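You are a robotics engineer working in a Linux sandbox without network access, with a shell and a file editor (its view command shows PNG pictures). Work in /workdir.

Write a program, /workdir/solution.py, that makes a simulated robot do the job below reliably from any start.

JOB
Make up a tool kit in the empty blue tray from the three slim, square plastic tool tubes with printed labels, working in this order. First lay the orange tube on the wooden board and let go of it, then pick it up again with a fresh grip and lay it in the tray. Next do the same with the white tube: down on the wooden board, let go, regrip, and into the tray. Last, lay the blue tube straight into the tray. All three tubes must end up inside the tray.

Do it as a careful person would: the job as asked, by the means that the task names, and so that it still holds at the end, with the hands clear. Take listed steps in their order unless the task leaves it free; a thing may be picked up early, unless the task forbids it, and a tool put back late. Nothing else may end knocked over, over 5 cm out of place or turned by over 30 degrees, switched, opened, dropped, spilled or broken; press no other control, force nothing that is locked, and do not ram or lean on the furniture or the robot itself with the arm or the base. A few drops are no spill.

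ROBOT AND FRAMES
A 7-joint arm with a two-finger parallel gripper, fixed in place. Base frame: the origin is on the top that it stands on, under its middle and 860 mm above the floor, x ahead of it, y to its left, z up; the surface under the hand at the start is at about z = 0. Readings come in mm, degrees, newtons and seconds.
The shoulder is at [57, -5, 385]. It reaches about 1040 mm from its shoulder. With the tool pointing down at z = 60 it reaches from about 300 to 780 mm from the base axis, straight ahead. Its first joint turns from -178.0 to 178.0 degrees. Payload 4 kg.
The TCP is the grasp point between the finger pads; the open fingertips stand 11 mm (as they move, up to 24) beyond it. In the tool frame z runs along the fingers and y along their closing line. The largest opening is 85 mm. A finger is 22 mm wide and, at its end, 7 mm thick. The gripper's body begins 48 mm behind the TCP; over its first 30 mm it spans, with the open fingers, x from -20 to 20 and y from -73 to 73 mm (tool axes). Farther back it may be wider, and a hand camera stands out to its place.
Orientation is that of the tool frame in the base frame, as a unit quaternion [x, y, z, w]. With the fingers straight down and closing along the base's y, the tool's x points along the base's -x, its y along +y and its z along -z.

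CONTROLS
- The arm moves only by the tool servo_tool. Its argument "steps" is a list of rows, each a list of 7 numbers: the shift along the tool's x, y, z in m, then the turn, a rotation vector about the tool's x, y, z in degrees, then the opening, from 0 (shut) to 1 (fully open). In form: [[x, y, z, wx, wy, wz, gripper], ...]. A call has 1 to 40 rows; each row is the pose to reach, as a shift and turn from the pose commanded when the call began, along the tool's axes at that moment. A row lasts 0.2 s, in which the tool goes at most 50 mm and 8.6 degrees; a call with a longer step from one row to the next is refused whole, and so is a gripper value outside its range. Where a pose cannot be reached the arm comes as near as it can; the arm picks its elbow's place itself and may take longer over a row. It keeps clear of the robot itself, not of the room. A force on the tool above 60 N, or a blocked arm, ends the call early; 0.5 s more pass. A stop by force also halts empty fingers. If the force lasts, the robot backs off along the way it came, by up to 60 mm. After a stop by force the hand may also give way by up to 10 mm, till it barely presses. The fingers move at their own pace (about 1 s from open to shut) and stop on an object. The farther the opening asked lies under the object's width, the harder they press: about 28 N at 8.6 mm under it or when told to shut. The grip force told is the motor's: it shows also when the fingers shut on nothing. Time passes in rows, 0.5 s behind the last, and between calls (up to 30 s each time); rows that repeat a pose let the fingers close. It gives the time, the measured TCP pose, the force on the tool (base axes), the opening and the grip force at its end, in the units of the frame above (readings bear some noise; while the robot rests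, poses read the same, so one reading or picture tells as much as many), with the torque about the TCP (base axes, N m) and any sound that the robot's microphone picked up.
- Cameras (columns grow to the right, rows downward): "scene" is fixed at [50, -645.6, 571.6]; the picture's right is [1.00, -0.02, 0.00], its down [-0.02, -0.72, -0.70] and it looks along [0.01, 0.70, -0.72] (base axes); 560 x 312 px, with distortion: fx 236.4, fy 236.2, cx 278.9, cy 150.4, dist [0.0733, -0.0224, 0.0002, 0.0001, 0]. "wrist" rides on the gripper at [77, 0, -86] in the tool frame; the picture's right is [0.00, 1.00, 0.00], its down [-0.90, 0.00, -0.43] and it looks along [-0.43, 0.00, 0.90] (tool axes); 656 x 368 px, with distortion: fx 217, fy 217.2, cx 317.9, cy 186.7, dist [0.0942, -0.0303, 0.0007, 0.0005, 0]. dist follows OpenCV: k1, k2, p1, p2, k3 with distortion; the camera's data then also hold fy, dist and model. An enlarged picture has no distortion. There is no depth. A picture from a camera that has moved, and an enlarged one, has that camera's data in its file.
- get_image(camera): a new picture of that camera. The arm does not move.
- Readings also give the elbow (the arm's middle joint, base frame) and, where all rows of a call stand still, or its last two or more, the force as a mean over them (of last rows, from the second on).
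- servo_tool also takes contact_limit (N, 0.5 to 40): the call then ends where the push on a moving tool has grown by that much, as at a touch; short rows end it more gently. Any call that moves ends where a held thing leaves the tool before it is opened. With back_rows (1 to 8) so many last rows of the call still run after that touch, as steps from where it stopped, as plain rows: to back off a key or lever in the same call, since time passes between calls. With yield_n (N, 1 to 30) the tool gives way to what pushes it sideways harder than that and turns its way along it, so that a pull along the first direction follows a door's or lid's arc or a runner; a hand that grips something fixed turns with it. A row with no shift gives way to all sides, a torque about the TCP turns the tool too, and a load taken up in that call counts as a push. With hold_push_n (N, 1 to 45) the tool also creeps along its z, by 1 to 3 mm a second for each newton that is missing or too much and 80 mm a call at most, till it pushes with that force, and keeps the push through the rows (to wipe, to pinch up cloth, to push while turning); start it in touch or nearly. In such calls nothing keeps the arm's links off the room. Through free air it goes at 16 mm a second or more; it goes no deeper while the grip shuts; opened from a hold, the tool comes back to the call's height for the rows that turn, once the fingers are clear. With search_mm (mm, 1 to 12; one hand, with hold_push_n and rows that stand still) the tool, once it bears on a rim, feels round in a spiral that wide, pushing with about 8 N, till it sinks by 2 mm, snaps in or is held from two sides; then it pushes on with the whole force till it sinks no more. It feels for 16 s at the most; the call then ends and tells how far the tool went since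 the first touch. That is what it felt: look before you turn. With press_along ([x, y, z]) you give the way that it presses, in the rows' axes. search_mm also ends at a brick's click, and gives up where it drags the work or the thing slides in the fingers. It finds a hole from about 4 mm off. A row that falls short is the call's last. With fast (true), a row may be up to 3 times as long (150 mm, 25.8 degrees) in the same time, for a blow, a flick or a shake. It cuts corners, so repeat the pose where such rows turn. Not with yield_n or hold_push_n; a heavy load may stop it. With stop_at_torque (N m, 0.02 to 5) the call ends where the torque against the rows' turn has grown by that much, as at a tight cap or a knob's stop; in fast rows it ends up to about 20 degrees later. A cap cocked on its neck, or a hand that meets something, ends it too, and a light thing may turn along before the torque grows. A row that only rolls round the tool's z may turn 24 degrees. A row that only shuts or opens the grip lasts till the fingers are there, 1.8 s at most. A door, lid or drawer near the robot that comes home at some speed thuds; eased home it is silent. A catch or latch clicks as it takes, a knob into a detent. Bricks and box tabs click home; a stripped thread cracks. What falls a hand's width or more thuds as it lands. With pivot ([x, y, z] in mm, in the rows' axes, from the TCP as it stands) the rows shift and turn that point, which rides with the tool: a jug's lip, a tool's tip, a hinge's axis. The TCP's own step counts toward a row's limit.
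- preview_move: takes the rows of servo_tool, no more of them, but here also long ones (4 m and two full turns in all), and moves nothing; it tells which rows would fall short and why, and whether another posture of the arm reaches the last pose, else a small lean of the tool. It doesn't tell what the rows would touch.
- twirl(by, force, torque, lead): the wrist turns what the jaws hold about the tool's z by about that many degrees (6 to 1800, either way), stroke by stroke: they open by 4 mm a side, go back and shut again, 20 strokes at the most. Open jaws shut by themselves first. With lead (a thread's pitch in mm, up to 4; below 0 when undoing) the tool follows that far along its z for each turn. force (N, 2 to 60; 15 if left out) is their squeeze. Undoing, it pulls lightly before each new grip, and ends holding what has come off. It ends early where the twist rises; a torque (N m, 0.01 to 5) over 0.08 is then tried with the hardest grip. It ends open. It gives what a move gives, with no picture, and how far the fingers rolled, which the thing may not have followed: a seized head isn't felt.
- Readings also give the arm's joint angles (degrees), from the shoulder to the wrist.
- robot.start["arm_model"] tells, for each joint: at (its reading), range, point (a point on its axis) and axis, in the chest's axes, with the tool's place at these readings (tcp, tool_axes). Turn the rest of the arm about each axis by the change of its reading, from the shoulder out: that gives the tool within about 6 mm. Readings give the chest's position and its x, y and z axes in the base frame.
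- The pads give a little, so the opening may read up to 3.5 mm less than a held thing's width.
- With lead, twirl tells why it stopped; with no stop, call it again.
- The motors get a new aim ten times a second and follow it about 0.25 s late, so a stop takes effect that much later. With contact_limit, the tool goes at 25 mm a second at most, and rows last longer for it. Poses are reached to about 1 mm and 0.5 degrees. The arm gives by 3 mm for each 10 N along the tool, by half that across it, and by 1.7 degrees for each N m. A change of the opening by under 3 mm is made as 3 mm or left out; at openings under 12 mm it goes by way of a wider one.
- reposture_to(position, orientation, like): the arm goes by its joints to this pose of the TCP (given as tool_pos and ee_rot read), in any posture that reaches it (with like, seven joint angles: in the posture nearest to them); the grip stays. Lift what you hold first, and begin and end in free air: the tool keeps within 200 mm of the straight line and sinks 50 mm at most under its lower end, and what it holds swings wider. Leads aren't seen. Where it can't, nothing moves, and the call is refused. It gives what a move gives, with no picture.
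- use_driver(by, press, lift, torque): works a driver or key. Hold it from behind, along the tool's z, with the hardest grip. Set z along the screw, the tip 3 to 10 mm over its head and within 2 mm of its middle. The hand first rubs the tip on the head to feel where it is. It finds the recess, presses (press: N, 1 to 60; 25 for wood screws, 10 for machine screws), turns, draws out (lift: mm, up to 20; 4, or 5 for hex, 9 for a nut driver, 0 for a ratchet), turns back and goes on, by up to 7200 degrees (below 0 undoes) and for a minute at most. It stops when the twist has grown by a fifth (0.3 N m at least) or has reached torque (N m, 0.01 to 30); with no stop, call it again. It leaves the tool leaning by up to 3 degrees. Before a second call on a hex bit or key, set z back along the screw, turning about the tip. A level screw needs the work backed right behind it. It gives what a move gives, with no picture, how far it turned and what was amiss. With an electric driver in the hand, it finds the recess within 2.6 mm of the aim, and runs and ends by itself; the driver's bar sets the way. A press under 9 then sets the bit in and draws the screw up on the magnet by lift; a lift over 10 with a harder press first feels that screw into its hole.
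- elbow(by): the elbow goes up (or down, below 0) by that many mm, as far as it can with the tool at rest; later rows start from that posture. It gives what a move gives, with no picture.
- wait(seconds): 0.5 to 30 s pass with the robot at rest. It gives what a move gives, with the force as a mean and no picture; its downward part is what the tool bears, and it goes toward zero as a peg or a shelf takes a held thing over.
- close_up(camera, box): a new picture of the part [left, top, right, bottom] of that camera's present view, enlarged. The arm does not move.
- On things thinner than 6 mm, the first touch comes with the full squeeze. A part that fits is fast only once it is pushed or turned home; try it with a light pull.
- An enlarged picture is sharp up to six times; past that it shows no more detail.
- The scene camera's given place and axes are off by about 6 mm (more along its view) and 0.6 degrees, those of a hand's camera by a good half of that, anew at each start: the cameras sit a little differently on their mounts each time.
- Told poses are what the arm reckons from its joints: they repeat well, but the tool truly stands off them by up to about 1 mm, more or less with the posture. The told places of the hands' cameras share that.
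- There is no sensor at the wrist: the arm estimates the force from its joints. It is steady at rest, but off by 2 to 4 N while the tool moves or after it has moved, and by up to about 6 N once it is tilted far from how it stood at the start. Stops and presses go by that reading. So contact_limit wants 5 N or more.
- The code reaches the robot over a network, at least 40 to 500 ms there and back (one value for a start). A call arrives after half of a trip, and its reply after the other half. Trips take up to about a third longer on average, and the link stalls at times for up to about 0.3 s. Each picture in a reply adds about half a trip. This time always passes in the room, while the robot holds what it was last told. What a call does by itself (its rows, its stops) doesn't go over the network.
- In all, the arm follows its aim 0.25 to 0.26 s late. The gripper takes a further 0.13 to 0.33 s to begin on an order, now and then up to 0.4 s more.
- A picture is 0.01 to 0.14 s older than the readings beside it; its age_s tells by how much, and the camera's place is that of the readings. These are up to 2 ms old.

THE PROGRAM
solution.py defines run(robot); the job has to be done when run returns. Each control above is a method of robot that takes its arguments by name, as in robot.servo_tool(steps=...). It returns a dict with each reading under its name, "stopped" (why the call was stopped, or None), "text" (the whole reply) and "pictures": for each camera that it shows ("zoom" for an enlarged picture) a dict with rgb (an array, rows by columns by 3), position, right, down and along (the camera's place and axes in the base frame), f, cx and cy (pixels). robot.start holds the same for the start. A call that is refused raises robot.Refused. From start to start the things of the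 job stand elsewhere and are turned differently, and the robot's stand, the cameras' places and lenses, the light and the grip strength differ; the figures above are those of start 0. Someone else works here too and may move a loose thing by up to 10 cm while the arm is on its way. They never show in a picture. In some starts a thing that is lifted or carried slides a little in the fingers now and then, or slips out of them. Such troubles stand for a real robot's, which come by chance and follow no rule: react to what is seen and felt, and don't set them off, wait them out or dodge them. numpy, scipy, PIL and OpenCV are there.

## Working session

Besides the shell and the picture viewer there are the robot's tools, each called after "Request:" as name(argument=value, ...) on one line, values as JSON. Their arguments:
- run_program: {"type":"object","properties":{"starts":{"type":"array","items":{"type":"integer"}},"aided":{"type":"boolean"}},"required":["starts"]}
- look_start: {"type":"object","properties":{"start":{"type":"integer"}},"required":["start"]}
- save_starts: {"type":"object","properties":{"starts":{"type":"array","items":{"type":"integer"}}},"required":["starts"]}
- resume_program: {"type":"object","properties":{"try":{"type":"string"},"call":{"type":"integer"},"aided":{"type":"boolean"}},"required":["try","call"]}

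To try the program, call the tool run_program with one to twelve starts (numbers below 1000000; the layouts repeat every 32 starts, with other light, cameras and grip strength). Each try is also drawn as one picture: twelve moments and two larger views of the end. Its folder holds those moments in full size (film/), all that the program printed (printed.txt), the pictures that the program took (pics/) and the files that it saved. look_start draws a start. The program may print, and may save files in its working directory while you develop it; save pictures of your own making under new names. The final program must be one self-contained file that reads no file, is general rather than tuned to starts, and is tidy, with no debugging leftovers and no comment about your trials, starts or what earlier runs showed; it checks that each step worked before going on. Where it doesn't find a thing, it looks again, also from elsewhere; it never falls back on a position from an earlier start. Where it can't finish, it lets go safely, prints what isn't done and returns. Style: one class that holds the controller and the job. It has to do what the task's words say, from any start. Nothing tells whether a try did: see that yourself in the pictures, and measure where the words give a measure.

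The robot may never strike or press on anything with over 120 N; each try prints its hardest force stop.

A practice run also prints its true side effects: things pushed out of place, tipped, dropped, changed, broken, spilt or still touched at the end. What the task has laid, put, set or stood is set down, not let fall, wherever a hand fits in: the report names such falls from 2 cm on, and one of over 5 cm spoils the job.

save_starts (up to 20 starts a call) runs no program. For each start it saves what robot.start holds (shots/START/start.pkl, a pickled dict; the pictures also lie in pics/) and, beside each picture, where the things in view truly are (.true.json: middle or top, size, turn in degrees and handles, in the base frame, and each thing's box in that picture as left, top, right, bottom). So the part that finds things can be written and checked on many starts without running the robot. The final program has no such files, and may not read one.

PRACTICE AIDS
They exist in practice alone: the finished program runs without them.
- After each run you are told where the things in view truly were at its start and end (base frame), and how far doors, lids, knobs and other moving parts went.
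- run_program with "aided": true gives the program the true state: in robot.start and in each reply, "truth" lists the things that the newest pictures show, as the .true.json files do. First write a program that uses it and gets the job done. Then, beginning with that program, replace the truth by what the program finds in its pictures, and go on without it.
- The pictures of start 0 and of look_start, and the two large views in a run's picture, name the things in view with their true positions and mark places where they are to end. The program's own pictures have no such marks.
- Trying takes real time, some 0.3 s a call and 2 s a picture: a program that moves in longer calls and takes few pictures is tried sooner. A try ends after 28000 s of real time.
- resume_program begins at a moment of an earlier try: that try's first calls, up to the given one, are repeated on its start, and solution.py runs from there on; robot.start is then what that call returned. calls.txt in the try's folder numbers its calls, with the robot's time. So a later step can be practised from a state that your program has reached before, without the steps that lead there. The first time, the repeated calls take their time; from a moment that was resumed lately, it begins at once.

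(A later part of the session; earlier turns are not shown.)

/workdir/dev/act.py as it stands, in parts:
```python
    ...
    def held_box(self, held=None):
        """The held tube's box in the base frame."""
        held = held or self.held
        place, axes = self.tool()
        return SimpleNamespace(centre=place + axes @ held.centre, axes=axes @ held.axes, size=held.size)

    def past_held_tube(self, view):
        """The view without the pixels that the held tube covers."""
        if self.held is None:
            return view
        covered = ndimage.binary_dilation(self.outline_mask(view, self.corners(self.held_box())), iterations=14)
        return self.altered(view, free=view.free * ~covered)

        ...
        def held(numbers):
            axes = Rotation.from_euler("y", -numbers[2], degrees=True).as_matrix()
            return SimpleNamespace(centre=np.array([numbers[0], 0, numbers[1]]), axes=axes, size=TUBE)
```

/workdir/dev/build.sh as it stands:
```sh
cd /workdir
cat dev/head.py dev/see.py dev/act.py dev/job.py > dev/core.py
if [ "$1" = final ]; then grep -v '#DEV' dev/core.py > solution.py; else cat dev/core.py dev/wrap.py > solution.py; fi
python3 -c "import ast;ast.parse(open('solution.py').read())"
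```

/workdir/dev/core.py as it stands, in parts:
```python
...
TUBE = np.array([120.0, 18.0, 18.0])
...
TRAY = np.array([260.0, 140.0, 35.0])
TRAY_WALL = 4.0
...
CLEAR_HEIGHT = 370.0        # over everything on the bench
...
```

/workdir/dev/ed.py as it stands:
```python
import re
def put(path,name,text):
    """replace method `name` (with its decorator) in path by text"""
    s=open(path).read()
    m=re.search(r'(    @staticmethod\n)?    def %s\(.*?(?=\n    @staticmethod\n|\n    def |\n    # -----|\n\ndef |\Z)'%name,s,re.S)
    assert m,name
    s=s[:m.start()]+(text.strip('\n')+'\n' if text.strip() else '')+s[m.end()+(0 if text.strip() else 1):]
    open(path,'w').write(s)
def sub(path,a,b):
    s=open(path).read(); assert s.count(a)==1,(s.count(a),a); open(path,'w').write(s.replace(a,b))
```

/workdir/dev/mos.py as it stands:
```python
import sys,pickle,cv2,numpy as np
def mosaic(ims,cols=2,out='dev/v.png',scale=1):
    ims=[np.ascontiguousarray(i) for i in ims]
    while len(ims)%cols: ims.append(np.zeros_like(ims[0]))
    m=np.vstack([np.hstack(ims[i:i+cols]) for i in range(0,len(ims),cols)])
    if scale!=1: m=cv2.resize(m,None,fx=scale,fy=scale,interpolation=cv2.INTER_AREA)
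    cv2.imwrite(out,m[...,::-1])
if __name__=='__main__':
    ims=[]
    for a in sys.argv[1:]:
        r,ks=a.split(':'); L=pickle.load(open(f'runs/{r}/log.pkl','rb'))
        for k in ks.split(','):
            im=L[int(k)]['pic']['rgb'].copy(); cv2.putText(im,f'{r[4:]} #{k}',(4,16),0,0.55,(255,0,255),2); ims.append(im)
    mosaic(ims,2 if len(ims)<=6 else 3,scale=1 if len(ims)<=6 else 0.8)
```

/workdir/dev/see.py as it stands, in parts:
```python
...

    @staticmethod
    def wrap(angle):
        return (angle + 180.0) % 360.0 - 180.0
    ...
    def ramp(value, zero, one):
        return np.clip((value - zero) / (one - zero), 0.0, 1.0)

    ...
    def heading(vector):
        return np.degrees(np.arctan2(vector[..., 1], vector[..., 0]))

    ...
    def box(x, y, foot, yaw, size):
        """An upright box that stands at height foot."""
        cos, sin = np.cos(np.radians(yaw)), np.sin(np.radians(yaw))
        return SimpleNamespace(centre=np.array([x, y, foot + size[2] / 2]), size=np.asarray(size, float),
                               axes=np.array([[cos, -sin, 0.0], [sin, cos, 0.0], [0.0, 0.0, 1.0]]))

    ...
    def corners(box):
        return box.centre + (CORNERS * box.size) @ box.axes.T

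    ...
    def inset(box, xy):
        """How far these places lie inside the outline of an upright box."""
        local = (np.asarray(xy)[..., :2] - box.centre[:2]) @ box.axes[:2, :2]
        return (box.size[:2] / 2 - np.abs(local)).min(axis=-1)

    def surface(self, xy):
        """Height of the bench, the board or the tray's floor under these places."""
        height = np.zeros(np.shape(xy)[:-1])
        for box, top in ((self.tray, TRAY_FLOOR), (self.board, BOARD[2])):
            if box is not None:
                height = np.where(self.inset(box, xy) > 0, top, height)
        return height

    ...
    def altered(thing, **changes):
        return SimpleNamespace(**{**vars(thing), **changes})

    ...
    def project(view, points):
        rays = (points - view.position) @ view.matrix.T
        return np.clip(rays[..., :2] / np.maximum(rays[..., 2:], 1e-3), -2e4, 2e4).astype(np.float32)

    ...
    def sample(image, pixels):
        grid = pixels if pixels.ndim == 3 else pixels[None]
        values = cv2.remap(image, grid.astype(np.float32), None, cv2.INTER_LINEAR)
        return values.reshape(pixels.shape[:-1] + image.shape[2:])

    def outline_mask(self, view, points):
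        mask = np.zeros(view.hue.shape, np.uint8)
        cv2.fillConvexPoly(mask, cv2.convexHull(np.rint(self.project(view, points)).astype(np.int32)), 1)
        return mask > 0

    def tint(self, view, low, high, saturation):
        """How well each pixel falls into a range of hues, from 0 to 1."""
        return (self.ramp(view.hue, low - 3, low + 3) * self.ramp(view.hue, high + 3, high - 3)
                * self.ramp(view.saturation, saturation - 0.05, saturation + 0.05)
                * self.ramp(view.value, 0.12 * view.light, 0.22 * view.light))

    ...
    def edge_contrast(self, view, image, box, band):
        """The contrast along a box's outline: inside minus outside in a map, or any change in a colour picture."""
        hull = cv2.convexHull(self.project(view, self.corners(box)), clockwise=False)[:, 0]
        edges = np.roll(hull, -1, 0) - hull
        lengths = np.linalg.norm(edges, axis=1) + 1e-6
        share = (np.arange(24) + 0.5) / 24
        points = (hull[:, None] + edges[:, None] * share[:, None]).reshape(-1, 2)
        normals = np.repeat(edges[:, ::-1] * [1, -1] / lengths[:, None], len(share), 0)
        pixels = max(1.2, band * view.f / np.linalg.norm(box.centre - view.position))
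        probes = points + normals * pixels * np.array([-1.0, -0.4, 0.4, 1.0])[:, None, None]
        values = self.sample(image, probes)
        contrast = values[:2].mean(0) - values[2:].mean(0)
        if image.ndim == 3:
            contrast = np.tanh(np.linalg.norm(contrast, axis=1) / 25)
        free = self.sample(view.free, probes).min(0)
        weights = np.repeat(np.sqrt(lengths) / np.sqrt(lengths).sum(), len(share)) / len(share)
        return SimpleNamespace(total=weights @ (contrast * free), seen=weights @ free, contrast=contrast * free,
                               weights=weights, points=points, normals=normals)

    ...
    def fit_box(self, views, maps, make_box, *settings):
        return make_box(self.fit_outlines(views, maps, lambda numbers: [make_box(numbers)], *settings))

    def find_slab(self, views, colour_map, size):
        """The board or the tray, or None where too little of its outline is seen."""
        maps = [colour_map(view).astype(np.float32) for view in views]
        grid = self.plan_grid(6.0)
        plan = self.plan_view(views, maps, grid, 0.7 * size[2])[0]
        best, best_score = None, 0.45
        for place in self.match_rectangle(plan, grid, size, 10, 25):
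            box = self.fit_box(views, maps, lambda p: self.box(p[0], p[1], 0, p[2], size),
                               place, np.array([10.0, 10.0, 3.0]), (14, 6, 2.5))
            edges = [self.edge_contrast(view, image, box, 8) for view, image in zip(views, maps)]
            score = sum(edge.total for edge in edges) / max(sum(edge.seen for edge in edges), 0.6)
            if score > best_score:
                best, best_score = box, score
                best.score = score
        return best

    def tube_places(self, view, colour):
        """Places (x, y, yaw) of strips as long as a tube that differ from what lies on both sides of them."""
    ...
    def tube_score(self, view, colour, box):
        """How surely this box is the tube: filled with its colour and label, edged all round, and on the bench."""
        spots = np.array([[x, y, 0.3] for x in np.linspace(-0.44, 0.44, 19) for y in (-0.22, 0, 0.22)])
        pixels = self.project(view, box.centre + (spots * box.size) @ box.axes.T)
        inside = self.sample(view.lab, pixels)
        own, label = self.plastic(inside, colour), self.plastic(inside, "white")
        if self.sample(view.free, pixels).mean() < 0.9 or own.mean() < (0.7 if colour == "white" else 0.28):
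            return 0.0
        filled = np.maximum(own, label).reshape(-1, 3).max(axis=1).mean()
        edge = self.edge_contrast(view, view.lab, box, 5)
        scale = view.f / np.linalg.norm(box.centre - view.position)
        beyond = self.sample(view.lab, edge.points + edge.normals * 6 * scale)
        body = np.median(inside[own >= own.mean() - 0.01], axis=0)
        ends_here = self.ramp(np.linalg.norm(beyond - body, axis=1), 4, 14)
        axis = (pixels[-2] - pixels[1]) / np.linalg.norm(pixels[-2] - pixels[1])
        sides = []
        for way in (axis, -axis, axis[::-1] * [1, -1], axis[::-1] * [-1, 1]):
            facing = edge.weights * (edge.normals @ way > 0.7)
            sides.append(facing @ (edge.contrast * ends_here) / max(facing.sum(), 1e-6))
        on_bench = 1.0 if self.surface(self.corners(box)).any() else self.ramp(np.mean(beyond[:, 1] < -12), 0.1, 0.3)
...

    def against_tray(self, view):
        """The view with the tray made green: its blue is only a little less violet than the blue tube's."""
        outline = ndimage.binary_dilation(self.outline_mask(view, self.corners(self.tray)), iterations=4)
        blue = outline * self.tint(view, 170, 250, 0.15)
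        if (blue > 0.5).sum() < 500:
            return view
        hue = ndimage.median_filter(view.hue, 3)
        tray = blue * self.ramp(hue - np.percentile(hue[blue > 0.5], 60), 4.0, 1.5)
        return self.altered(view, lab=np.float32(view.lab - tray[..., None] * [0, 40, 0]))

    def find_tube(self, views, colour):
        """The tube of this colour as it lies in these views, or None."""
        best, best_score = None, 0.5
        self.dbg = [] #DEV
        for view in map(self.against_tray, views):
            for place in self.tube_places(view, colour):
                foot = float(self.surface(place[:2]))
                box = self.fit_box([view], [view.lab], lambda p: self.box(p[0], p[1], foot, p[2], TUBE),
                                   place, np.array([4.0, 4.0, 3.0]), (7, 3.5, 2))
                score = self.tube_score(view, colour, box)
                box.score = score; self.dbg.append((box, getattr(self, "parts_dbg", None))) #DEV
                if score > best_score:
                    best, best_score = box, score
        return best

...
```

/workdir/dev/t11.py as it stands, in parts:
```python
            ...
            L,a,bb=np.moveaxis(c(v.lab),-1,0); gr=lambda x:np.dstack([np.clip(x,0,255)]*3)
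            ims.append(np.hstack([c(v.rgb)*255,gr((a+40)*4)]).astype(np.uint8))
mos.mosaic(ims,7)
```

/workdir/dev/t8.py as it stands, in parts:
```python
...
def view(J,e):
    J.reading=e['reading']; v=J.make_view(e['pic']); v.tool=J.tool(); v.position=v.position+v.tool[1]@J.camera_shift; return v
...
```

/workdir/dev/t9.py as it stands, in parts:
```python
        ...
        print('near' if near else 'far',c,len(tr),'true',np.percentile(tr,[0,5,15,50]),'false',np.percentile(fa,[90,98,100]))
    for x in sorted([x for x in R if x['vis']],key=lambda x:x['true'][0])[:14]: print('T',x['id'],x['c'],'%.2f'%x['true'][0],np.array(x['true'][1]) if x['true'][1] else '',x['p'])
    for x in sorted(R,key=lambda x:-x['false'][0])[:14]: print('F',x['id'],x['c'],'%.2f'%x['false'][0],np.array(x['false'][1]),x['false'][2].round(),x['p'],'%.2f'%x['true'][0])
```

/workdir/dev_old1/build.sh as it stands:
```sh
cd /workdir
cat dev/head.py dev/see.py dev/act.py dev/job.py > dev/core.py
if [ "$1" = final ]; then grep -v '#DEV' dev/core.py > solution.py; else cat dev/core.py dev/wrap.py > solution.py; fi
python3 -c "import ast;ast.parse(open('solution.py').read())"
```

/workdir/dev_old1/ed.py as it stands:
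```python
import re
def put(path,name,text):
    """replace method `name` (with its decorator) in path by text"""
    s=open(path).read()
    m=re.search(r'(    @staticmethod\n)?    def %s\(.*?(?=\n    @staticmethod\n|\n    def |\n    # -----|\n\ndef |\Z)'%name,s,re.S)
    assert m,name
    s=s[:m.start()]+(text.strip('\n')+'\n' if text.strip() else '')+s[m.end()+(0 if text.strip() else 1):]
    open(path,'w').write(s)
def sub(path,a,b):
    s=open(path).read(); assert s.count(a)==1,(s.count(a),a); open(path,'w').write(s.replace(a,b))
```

View /workdir/dev/v.png

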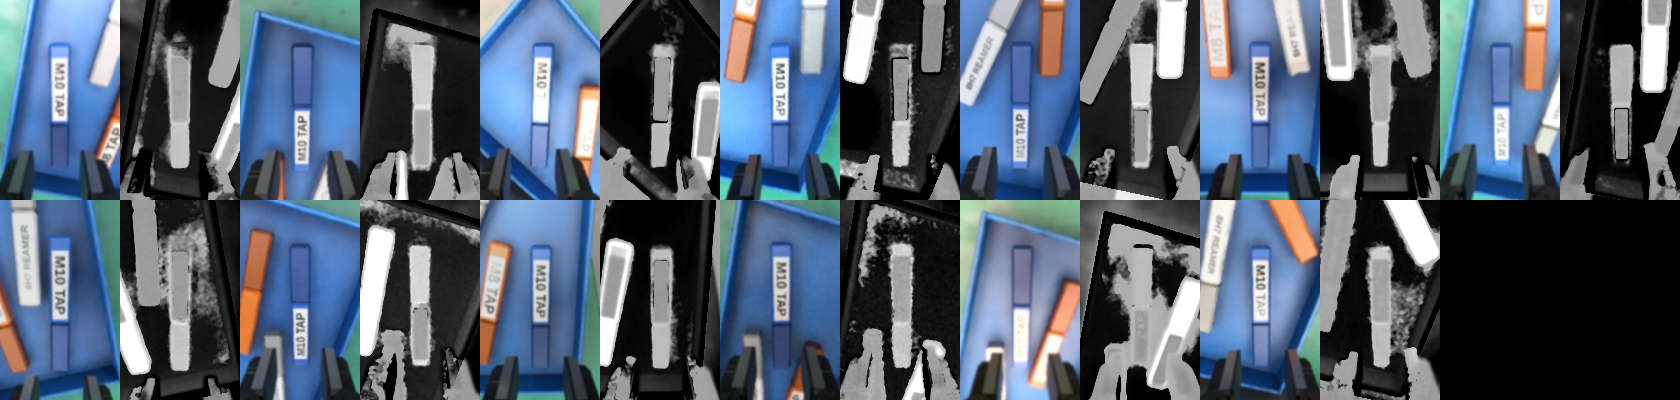

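```bash
cd /workdir && python3 - <<'E'
import sys; sys.path.insert(0,'dev')
from ed import *
P='dev/see.py'
put(P,'against_tray','''
    def against_tray(self, view):
        """The view with the tray made green, since its blue is only a little greener than the blue tube's."""
        outline = ndimage.binary_dilation(self.outline_mask(view, self.corners(self.tray)), iterations=4)
        blue = outline * self.tint(view, 170, 255, 0.15)
        bare = ndimage.binary_erosion(blue * view.free > 0.5, iterations=2)
        if bare.sum() < 500:
            return view
        red, green, strongest = cv2.split(cv2.GaussianBlur(view.rgb, (0, 0), 0.7))
        terms = np.dstack([red, strongest, red * red, red * strongest, strongest * strongest])
        usual = bare
        for _ in range(4):
            lack = (terms @ np.linalg.lstsq(terms[usual], green[usual], rcond=None)[0] - green) / (strongest + 0.1)
            usual = bare & (lack < 0.012)
        tray = blue * self.ramp(lack, 0.028, 0.012)
        self.lack = lack * blue #DEV
        return self.altered(view, lab=np.float32(view.lab - tray[..., None] * [0, 40, 0]))
''')
sub('dev/t11.py',"gr((a+40)*4)","gr((a+40)*4),gr(c(J.lack)*2000+100)")
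sub('dev/t11.py',"mosaic(ims,7)","mosaic(ims,4)")
E
sh dev/build.sh; python3 dev/t11.py
```

```text
008_7:22 0.35 [ 4.7 10.   2.   6.5  5.1  6.7 10. ]
008_9:23 0.76 [ 4.7  8.9  8.9  8.3  8.9  9.1 10. ]
009_32:23 0.65 [ 3.8  9.7  6.   9.6  7.4  6.7 10. ]
009_33:30 0.60 [ 4.7 10.   9.6  4.9  7.5  6.3 10. ]
009_34:23 0.83 [ 4.4  8.9  9.6  9.1  9.4  9.3 10. ]
009_37:23 0.94 [ 4.8 10.   9.3  9.7  9.7  9.4 10. ]
009_38:27 0.83 [ 5.3 10.   8.7  7.9  8.7  8.9 10. ]
009_40:22 0.91 [ 4.6  9.5  9.5  9.6  9.6  9.7 10. ]
009_42:23 0.78 [ 5.3 10.   7.1  8.7  9.   9.2 10. ]
009_44:28 0.89 [ 4.7 10.   8.5  9.7  9.6  9.2 10. ]
009_48:31 0.86 [ 4.7 10.   8.2  9.7  8.4  9.7 10. ]Traceback (most recent call last):
  File "/workdir/dev/t11.py", line 15, in <module>
    print(e['id'],'%.2f'%s,np.round(J.parts_dbg,2)*10)
                                    ^^^^^^^^^^^
AttributeError: 'ToolKitJob' object has no attribute 'parts_dbg'
```

View /workdir/dev/v.png

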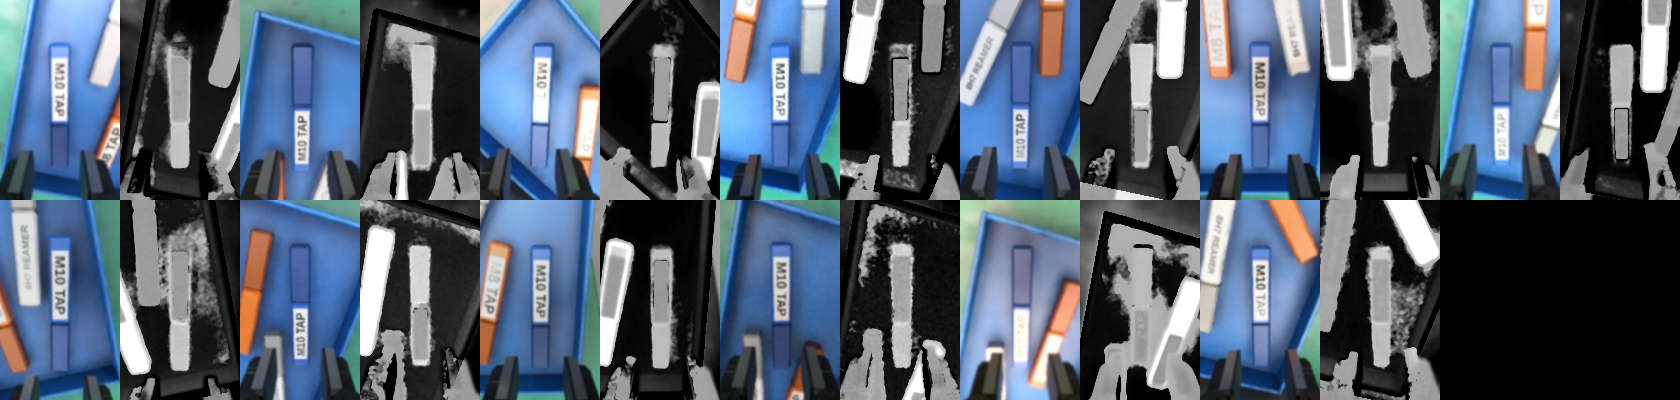

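```bash
cd /workdir && python3 - <<'E'
import sys; sys.path.insert(0,'dev')
from ed import *
P='dev/see.py'
sub(P,"np.dstack([red, strongest, red * red, red * strongest, strongest * strongest])","np.dstack([red, strongest])")
sub('dev/t11.py',"J.parts_dbg","getattr(J,'parts_dbg',0)")
E
sh dev/build.sh; python3 dev/t11.py
```

```text
008_7:22 0.30 [ 4.7 10.   1.2  6.5  5.1  6.7 10. ]
008_9:23 0.53 [ 6.1 10.   9.6  8.4  3.6  6.1 10. ]
009_32:23 0.32 [ 5.4 10.   6.1  7.3  1.6  3.6 10. ]
009_33:30 0.58 [ 4.7 10.   8.2  4.9  7.5  6.1 10. ]
009_34:23 0.77 [ 4.7  9.5  8.5  8.   8.9  7.9 10. ]
009_37:23 0.74 [ 4.7 10.   7.1  9.6  6.8  8.6 10. ]
009_38:27 0.34 [ 5.3 10.   4.9  9.4  2.   3.3 10. ]
009_40:22 0.65 [ 5.3 10.   9.2  7.2  5.9  6.3 10. ]
009_42:23 0.24 [ 5.3 10.   4.2  1.5  4.1  3.3 10. ]
009_44:28 0.68 [ 4.7 10.   5.8  9.6  6.9  8.6 10. ]
009_48:31 0.83 [ 4.7 10.   8.9  9.5  7.7  9.2 10. ]
009_53:25 0.54 [ 3.3  9.4  9.3  4.1  9.1  7.5 10. ]
009_55:29 0.88 [ 4.4 10.   8.5  9.7  9.   9.2 10. ]
```

View /workdir/dev/v.png

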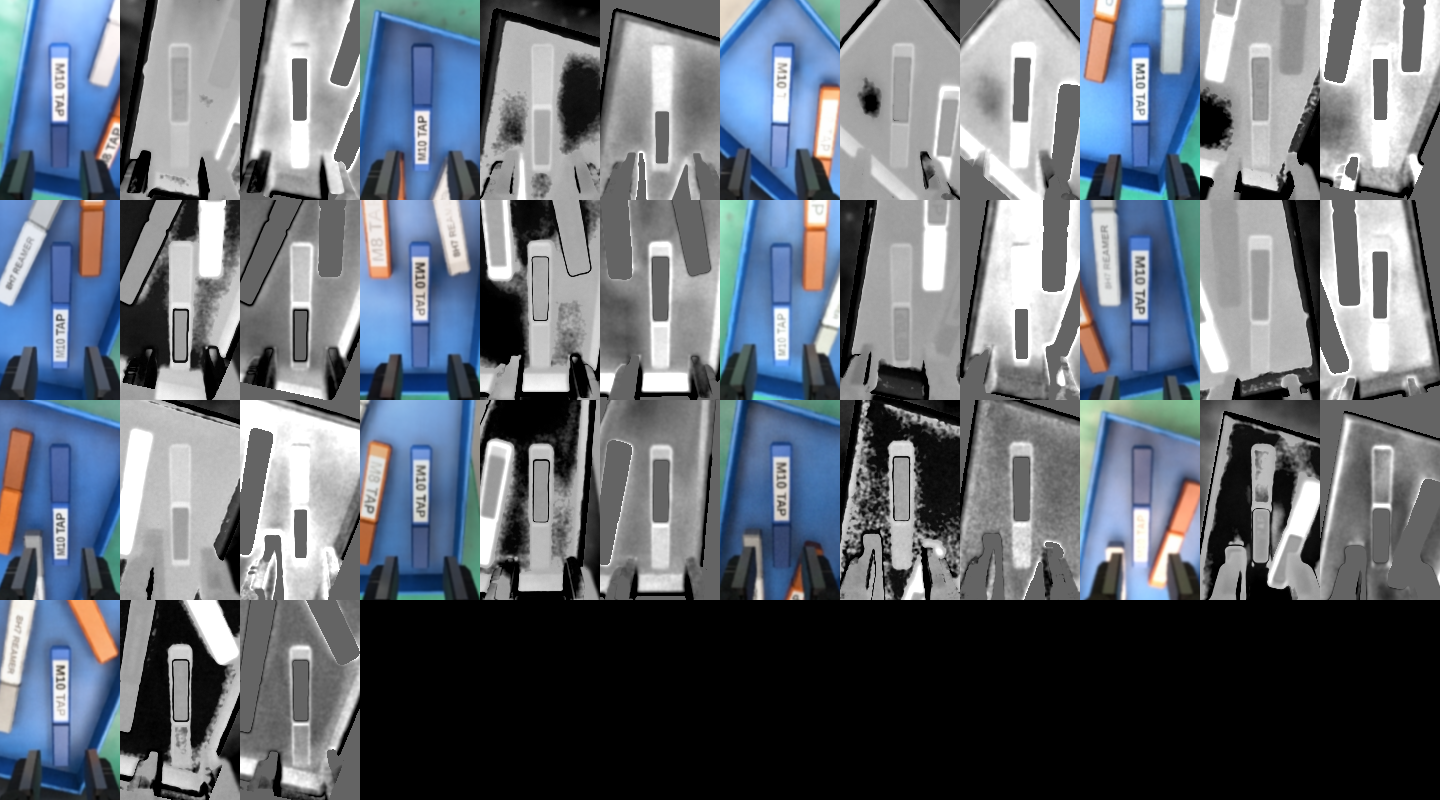

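```bash
cd /workdir && python3 - <<'E'
import sys; sys.path.insert(0,'dev')
from ed import *
P='dev/see.py'
put(P,'against_tray','''
    def against_tray(self, view):
        """The view with the tray made green, since its blue is only a little less violet than the blue tube's."""
        outline = ndimage.binary_dilation(self.outline_mask(view, self.corners(self.tray)), iterations=4)
        blue = outline * self.tint(view, 170, 255, 0.15)
        bare = (blue * view.free > 0.5) & (view.hue > 195)
        if bare.sum() < 500:
            return view
        hue = np.where(bare, view.hue, np.median(view.hue[bare]))
        width = int(50 * view.f / view.position[2]) | 1
        usual = 195 + cv2.medianBlur(np.uint8((hue - 195) * 4), width) / 4
        violet = cv2.medianBlur(view.hue, 3) - usual
        self.lack = violet * blue / 100 #DEV
        tray = blue * self.ramp(violet, 4.0, 1.5)
        return self.altered(view, lab=np.float32(view.lab - tray[..., None] * [0, 40, 0]))
''')
E
sh dev/build.sh; python3 dev/t11.py
```

```text
008_7:22 0.71 [ 4.2  9.5  8.8  6.8  8.7  8.9 10. ]
008_9:23 0.83 [ 4.8  9.5  8.5  9.4  9.1  9.2 10. ]
009_32:23 0.82 [ 4.5 10.   8.3  7.9  8.4  9.6 10. ]
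009_33:30 0.87 [ 4.3  9.8  8.6  9.   9.2  9.3 10. ]
009_34:23 0.87 [ 5.8 10.   9.   8.5  9.3  8.9 10. ]
009_37:23 0.84 [ 4.7 10.   8.4  8.2  9.3  8.9 10. ]
009_38:27 0.59 [ 4.2  8.9  9.3  5.1  9.1  9.2 10. ]
009_40:22 0.80 [ 4.4  9.4  9.1  8.   9.6  9.5 10. ]
009_42:23 0.89 [ 5.3 10.   8.6  8.8  9.4  9.4 10. ]
009_44:28 0.88 [ 4.7 10.   8.6  8.7  9.3  9.4 10. ]
009_48:31 0.84 [ 4.7 10.   8.7  8.3  8.1  9.6 10. ]
009_53:25 0.70 [ 3.9  9.4  8.7  7.   7.2  8.1 10. ]
009_55:29 0.91 [ 4.8  9.7  9.3  9.3  9.6  9.3 10. ]
```

View /workdir/dev/v.png

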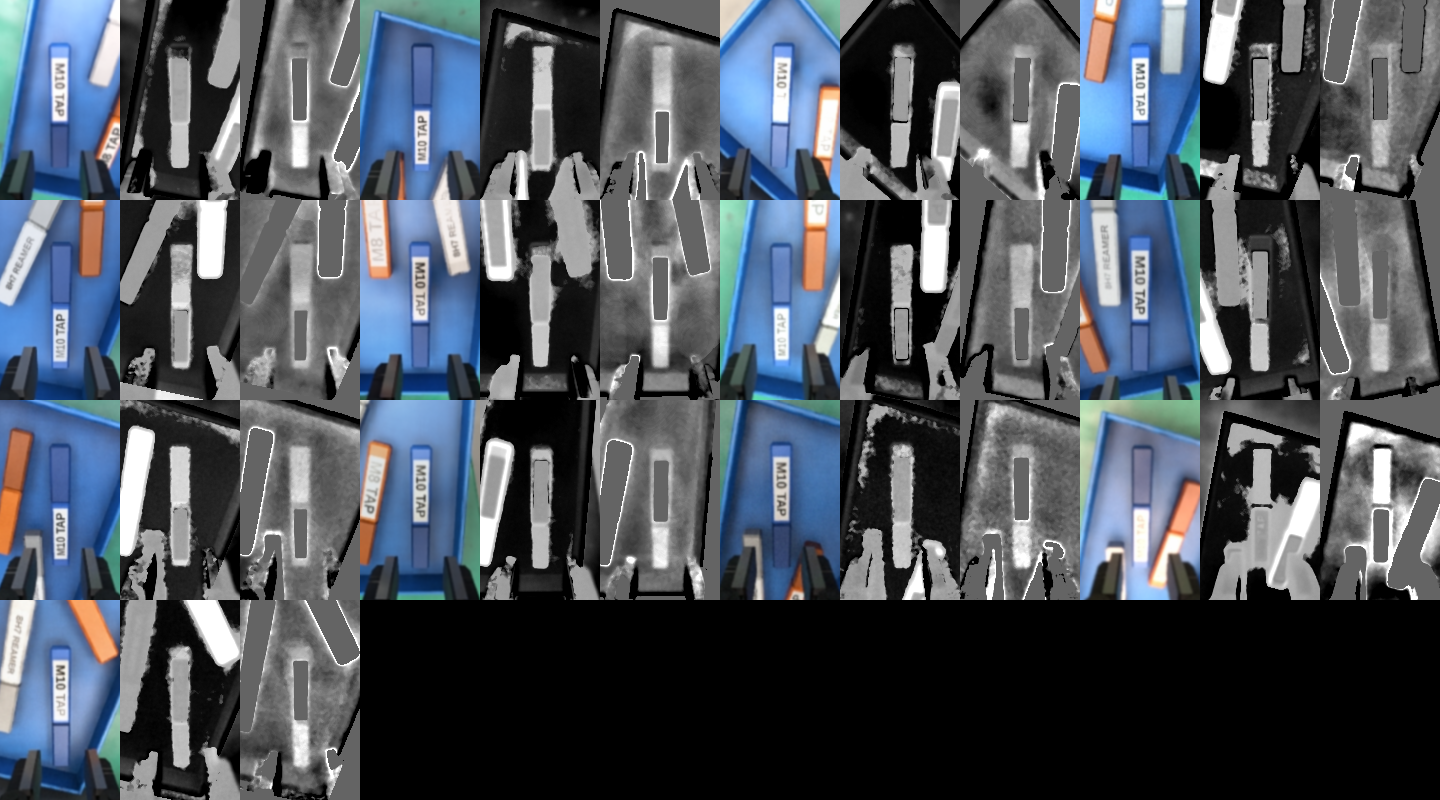

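```bash
cd /workdir && python3 - <<'E'
import sys; sys.path.insert(0,'dev')
from ed import *
P='dev/see.py'
put(P,'against_tray','''
    def against_tray(self, view):
        """The view with the tray made green, since its blue is only a little less violet than the blue tube's."""
        outline = self.outline_mask(view, self.corners(self.tray), margin=4)
        blue = outline * self.tint(view, 170, 255, 0.15)
        bare = (blue * view.free > 0.5) & (view.hue > 195)
        if bare.sum() < 500:
            return view
        hue = np.where(bare, view.hue, np.median(view.hue[bare]))
        usual = 195 + cv2.medianBlur(np.uint8((hue - 195) * 4), int(50 * view.f / view.position[2]) | 1) / 4
        tray = blue * self.ramp(cv2.medianBlur(view.hue, 3) - usual, 4.0, 1.5)
        return self.altered(view, lab=np.float32(view.lab - tray[..., None] * [0, 40, 0]))

    def wall_mask(self, view):
        """The pixels in which the tray's walls stand."""
        inner = self.corners(self.altered(self.tray, size=TRAY - 2 * TRAY_WALL))
        floor = self.outline_mask(view, inner[::2]) & self.outline_mask(view, inner[1::2])
        return self.outline_mask(view, self.corners(self.tray), margin=2) & ~floor
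''')
put(P,'outline_mask','''
    def outline_mask(self, view, points, margin=0):
        mask = np.zeros(view.hue.shape, np.uint8)
        cv2.fillConvexPoly(mask, cv2.convexHull(np.rint(self.project(view, points)).astype(np.int32)), 1)
        return cv2.dilate(mask, np.ones((2 * margin + 1,) * 2, np.uint8)) > 0
''')
sub('dev/act.py',"ndimage.binary_dilation(self.outline_mask(view, self.corners(self.held_box())), iterations=14)","self.outline_mask(view, self.corners(self.held_box()), margin=10)")
sub(P,'''        self.parts_dbg = (own.mean(), filled, *sides, on_bench) #DEV
        return filled * on_bench * (np.mean(sides) + min(sides)) / 2
''','''        doubt = 0.0
        for other in (tube for name, tube in self.tubes.items() if name != colour):
            covered = self.outline_mask(view, self.corners(other), margin=int(4 * scale))
            doubt += self.ramp(self.sample(np.float32(covered), pixels).mean(), 0.2, 0.45)
        if colour == "blue":
            doubt += self.sample(np.float32(self.wall_mask(view)), pixels).mean() * self.ramp(label.mean(), 0.4, 0.25)
        self.parts_dbg = (own.mean(), filled, *sides, on_bench, doubt) #DEV
        return filled * on_bench * (1 - 0.5 * min(doubt, 1)) * (np.mean(sides) + min(sides)) / 2
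''')
sub('dev/t9.py',"""    for x in sorted([x for x in R if x['vis']],key=lambda x:x['true'][0])[:14]:""","""    for x in sorted([x for x in R if x['vis'] and x['near']],key=lambda x:x['true'][0])[:10]+sorted([x for x in R if x['vis'] and not x['near'] and (x['c']!='orange' or x['p'][2]>10)],key=lambda x:x['true'][0])[:8]:""")
sub('dev/t9.py',"sorted(R,key=lambda x:-x['false'][0])","sorted([x for x in R if x['false'][0]>x['true'][0]],key=lambda x:-x['false'][0])")
E
sh dev/build.sh; time OMP_NUM_THREADS=1 python3 dev/t9.py
```

```text
time 0.20191486839197764
near orange 72 true [0.55 0.58 0.66 0.89] false [0.35 0.46 0.61]
near white 62 true [0.   0.6  0.7  0.83] false [0.26 0.38 0.46]
near blue 31 true [0.5  0.66 0.78 0.93] false [0.28 0.44 0.7 ]
far orange 125 true [-1.   -1.    0.36  0.8 ] false [0.32 0.43 0.63]
far white 81 true [0.33 0.56 0.62 0.71] false [0.27 0.34 0.36]
far blue 97 true [-1.   -1.    0.55  0.85] false [0.43 0.55 0.61]
T 009_36:23 white 0.00 [0.41 0.95 0.98 0.19 0.98 0.69 1.   1.  ] [586. 359.  13.]
T 009_53:25 blue 0.50 [0.42 0.98 0.9  0.36 0.7  0.71 1.   0.  ] [650. 255.  13.]
T 009_55:12 orange 0.55 [0.47 1.   0.65 0.48 0.74 0.57 1.   0.  ] [405.  98.  39.]
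T 009_32:11 orange 0.55 [0.47 1.   0.71 0.74 0.65 0.46 1.   0.  ] [349.  42.  39.]
T 009_32:18 white 0.56 [1.   1.   0.46 0.77 0.72 0.69 1.   0.  ] [349.  41.  39.]
T 009_53:9 orange 0.57 [0.46 0.99 0.61 0.69 0.51 0.78 1.   0.  ] [403. -13.  39.]
T 009_36:18 white 0.58 [1.   1.   0.43 0.88 0.79 0.78 1.   0.  ] [406. -22.  39.]
T 009_32:9 orange 0.58 [0.47 1.   0.75 0.82 0.7  0.48 1.   0.  ] [349.  42.  39.]
T 009_37:11 orange 0.58 [0.52 1.   0.5  0.78 0.78 0.61 1.   0.  ] [400. -18.  39.]
T 009_38:27 blue 0.60 [0.42 0.9  0.93 0.51 0.91 0.92 1.   0.  ] [595. 355.  13.]
T 008_7:29 blue -1.00  [626. 325.  13.]
T 008_9:26 blue -1.00  [638. 388.  13.]
T 008_9:29 blue -1.00  [638. 388.  13.]
T 008_9:30 blue -1.00  [638. 388.  13.]
T 009_34:24 blue -1.00  [596. 368.  13.]
T 009_37:24 blue -1.00  [599. 412.  13.]
T 009_40:23 blue -1.00  [ 98. 673.  13.]
T 009_55:30 blue -1.00  [562. 456.  13.]
F 008_7:19 blue 0.70 [0.59 1.   0.69 0.74 0.91 0.66 1.   0.  ] [630. 497.  13.] [ 499. -165.    9.] -1.00
F 008_7:29 blue 0.61 [0.66 0.99 0.57 0.63 0.73 0.7  1.   0.  ] [615. 330.  13.] [626. 325.  13.] -1.00
F 008_9:29 blue 0.59 [0.36 0.8  0.94 0.85 0.69 0.75 1.   0.04] [639. 402.  13.] [638. 388.  13.] -1.00
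F 009_55:30 blue 0.57 [0.31 0.84 0.74 0.8  0.6  0.85 1.   0.  ] [559. 469.  13.] [562. 456.  13.] -1.00
F 008_7:5 blue 0.56 [0.74 0.88 0.76 0.81 0.95 0.57 1.   0.11] [638. 496.  13.] [ 499. -165.    9.] -1.00
F 009_40:23 blue 0.54 [0.44 0.81 0.69 0.67 0.65 0.74 1.   0.  ] [ 83. 668.  13.] [ 98. 673.  13.] -1.00
F 008_9:30 blue 0.51 [0.53 0.84 0.94 0.79 0.75 0.56 1.   0.15] [641. 407.  13.] [638. 388.  13.] -1.00
F 009_37:24 blue 0.51 [0.51 0.94 0.44 0.85 0.58 0.75 1.   0.  ] [595. 421.  13.] [599. 412.  13.] -1.00
F 009_48:26 orange 0.51 [0.33 0.67 0.95 0.99 0.71 0.74 1.   0.04] [619. 330.  13.] [630. 321.  13.] 0.00
F 009_53:25 orange 0.48 [0.44 0.78 0.88 0.58 0.58 0.69 1.   0.04] [616. 255.  13.] [612. 273.  13.] 0.00
F 009_34:24 blue 0.48 [0.53 0.97 0.37 0.95 0.9  0.36 1.   0.04] [577. 277.   9.] [596. 368.  13.] -1.00
F 008_3:18 blue 0.46 [0.63 0.95 0.98 0.3  0.87 0.75 1.   0.1 ] [638. -14.  13.] [ 272. -585.    9.] -1.00
F 009_32:5 orange 0.45 [0.35 0.89 0.39 0.77 0.72 0.62 1.   0.  ] [387. 263.   9.] [376. 267.   9.] -1.00
F 008_9:25 orange 0.45 [0.4  0.66 0.7  0.78 0.63 0.81 1.   0.  ] [608. 342.  13.] [577. 297.  13.] -1.00
real	2m3.153s
user	3m38.584s
sys	0m5.491s
```

```bash
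cd /workdir && python3 - <<'E'
import sys; sys.path.insert(0,'dev')
from ed import *
P='dev/see.py'
sub(P,"np.linalg.norm(contrast, axis=1) / 25)","np.linalg.norm(contrast, axis=1) / 21)")
sub(P,'''    @staticmethod
    def corners(box):''','''    def tube_between(self, ends):
        """A tube whose axis runs through these two points."""
        axis = ends[1] - ends[0]
        angles = [self.heading(axis), -np.degrees(np.arcsin(axis[2] / np.linalg.norm(axis)))]
        return SimpleNamespace(centre=ends.mean(axis=0), size=TUBE,
                               axes=Rotation.from_euler("ZY", angles, degrees=True).as_matrix())

    @staticmethod
    def axis_points(box, count):
        return box.centre + np.linspace(-0.5, 0.5, count)[:, None] * box.size[0] * box.axes[:, 0]

    def footing(self, box):
        """A box's x, y and yaw."""
        return np.array([*box.centre[:2], self.heading(box.axes[:, 0])])

    @staticmethod
    def corners(box):''')
sub(P,"                best.score = score\n        return best\n\n    def tube_places","                best.score = score #DEV\n        return best\n\n    def tube_places")
put(P,'find_tube','''
    def may_be_propped(self, tube, colour, margin):
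        """Whether a tube reaches so near to the board's edge, a wall or another thing that it may lie on it."""
        points = self.axis_points(tube, 25)
        things = [*self.parts, *self.tray_walls(), *(other for name, other in self.tubes.items() if name != colour)]
        return (np.abs(self.inset(self.board, points)).min() < margin + 3
                or any(self.inset(thing, points).max() > -margin for thing in things))

    def fit_tube(self, view, colour, place):
        """The tube near this place with its score: flat on the surface or, where that fits badly, raised."""
        foot = float(self.surface(place[:2]))

        def level(numbers):
            rise = np.clip(numbers[3], -foot, 60 - foot) if len(numbers) > 3 else 0.0
            shift = (view.position[:2] - numbers[:2]) * rise / (view.position[2] - foot - TUBE[2] / 2)
            return self.box(*(numbers[:2] + shift), foot + rise, numbers[2], TUBE)

        flat = self.fit_box([view], [view.lab], level, place, np.array([4.0, 4.0, 3.0]), (7, 3.5, 2))
        flat.score = self.tube_score(view, colour, flat)
        if flat.score > 0.8 or view.position[2] > CLEAR_HEIGHT or not self.may_be_propped(flat, colour, 12):
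            return flat
        raised = self.fit_box([view], [view.lab], level, np.append(place, 15), np.array([5.0, 5.0, 3.0, 12.0]), (9, 4, 2))
        raised.score = self.tube_score(view, colour, raised) - 0.08
        return max(flat, raised, key=lambda tube: tube.score)

    def find_tube(self, view, colour):
        """The tube of this colour in a view, or None. Less is asked of one that lies where it is expected."""
        view = self.against_tray(view)
        places = self.tube_places(view, colour)
        expected = self.tubes.get(colour)
        if expected is not None:
            places.append(self.footing(expected))
        found = [self.fit_tube(view, colour, place) for place in places]
        for tube in found if expected is not None else ():
            if np.linalg.norm(tube.centre - expected.centre) < 12 and abs(tube.axes[:, 0] @ expected.axes[:, 0]) > 0.98:
                tube.score += 0.2
        self.dbg = found #DEV
        return max((tube for tube in found if tube.score > 0.55), key=lambda tube: tube.score, default=None)

    def triangulate(self, views, tubes):
        """A tube from its two ends as two views show them, or None where they disagree."""
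        first, second = (self.axis_points(tube, 2) for tube in tubes)
        if tubes[0].axes[:, 0] @ tubes[1].axes[:, 0] < 0:
            second = second[::-1]
        cameras = np.array([view.position for view in views])
        ends = []
        for rays in np.stack([first, second], axis=1) - cameras:
            across = np.array([np.eye(3) - np.outer(ray, ray) / (ray @ ray) for ray in rays])
            ends.append(np.linalg.solve(across.sum(axis=0), np.einsum("nij,nj->i", across, cameras)))
        if abs(np.linalg.norm(ends[1] - ends[0]) - TUBE[0]) > 15:
            return None
        labs = [self.against_tray(view).lab for view in views]
        return self.fit_box(views, labs, lambda p: self.tube_between(p.reshape(2, 3)),
                            np.ravel(ends), np.full(6, 3.0), (4, 2), 0.003)

    def measure_held(self, view, colour):
        """Finds how far along itself the held tube sits in the fingers, as it may have been moved or have slid."""
        view = self.against_tray(view)
        shifts = np.arange(-70.0, 71.0, 2.0) - self.held.centre[0]
        tube = self.held_box()
        along = np.arange(-150.0, 151.0, 2.0)
        spots = np.stack(np.meshgrid(along - self.held.centre[0], [-5.0, 0.0, 5.0], [0.0]), -1).reshape(3, -1, 3)
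        pixels = self.project(view, tube.centre + spots @ tube.axes.T)
        lab, free = self.sample(view.lab, pixels), self.sample(view.free, pixels).min(axis=0)
        plastic = np.maximum(self.plastic(lab, colour), self.plastic(lab, "white")).max(axis=0)
        return along, plastic, free, lab
''')
sub(P,'''        self.parts_dbg = (own.mean(), filled, *sides, on_bench, doubt) #DEV
''','''        box.dbg = (own.mean(), filled, *sides, on_bench, doubt) #DEV
''')
E
sh dev/build.sh; python3 dev/mos.py 009_start40:14 009_start32:8,22 009_start53:8,17,24 009_start44:8,18,27 009_start55:8,17,28
```

```text
(no output)
```

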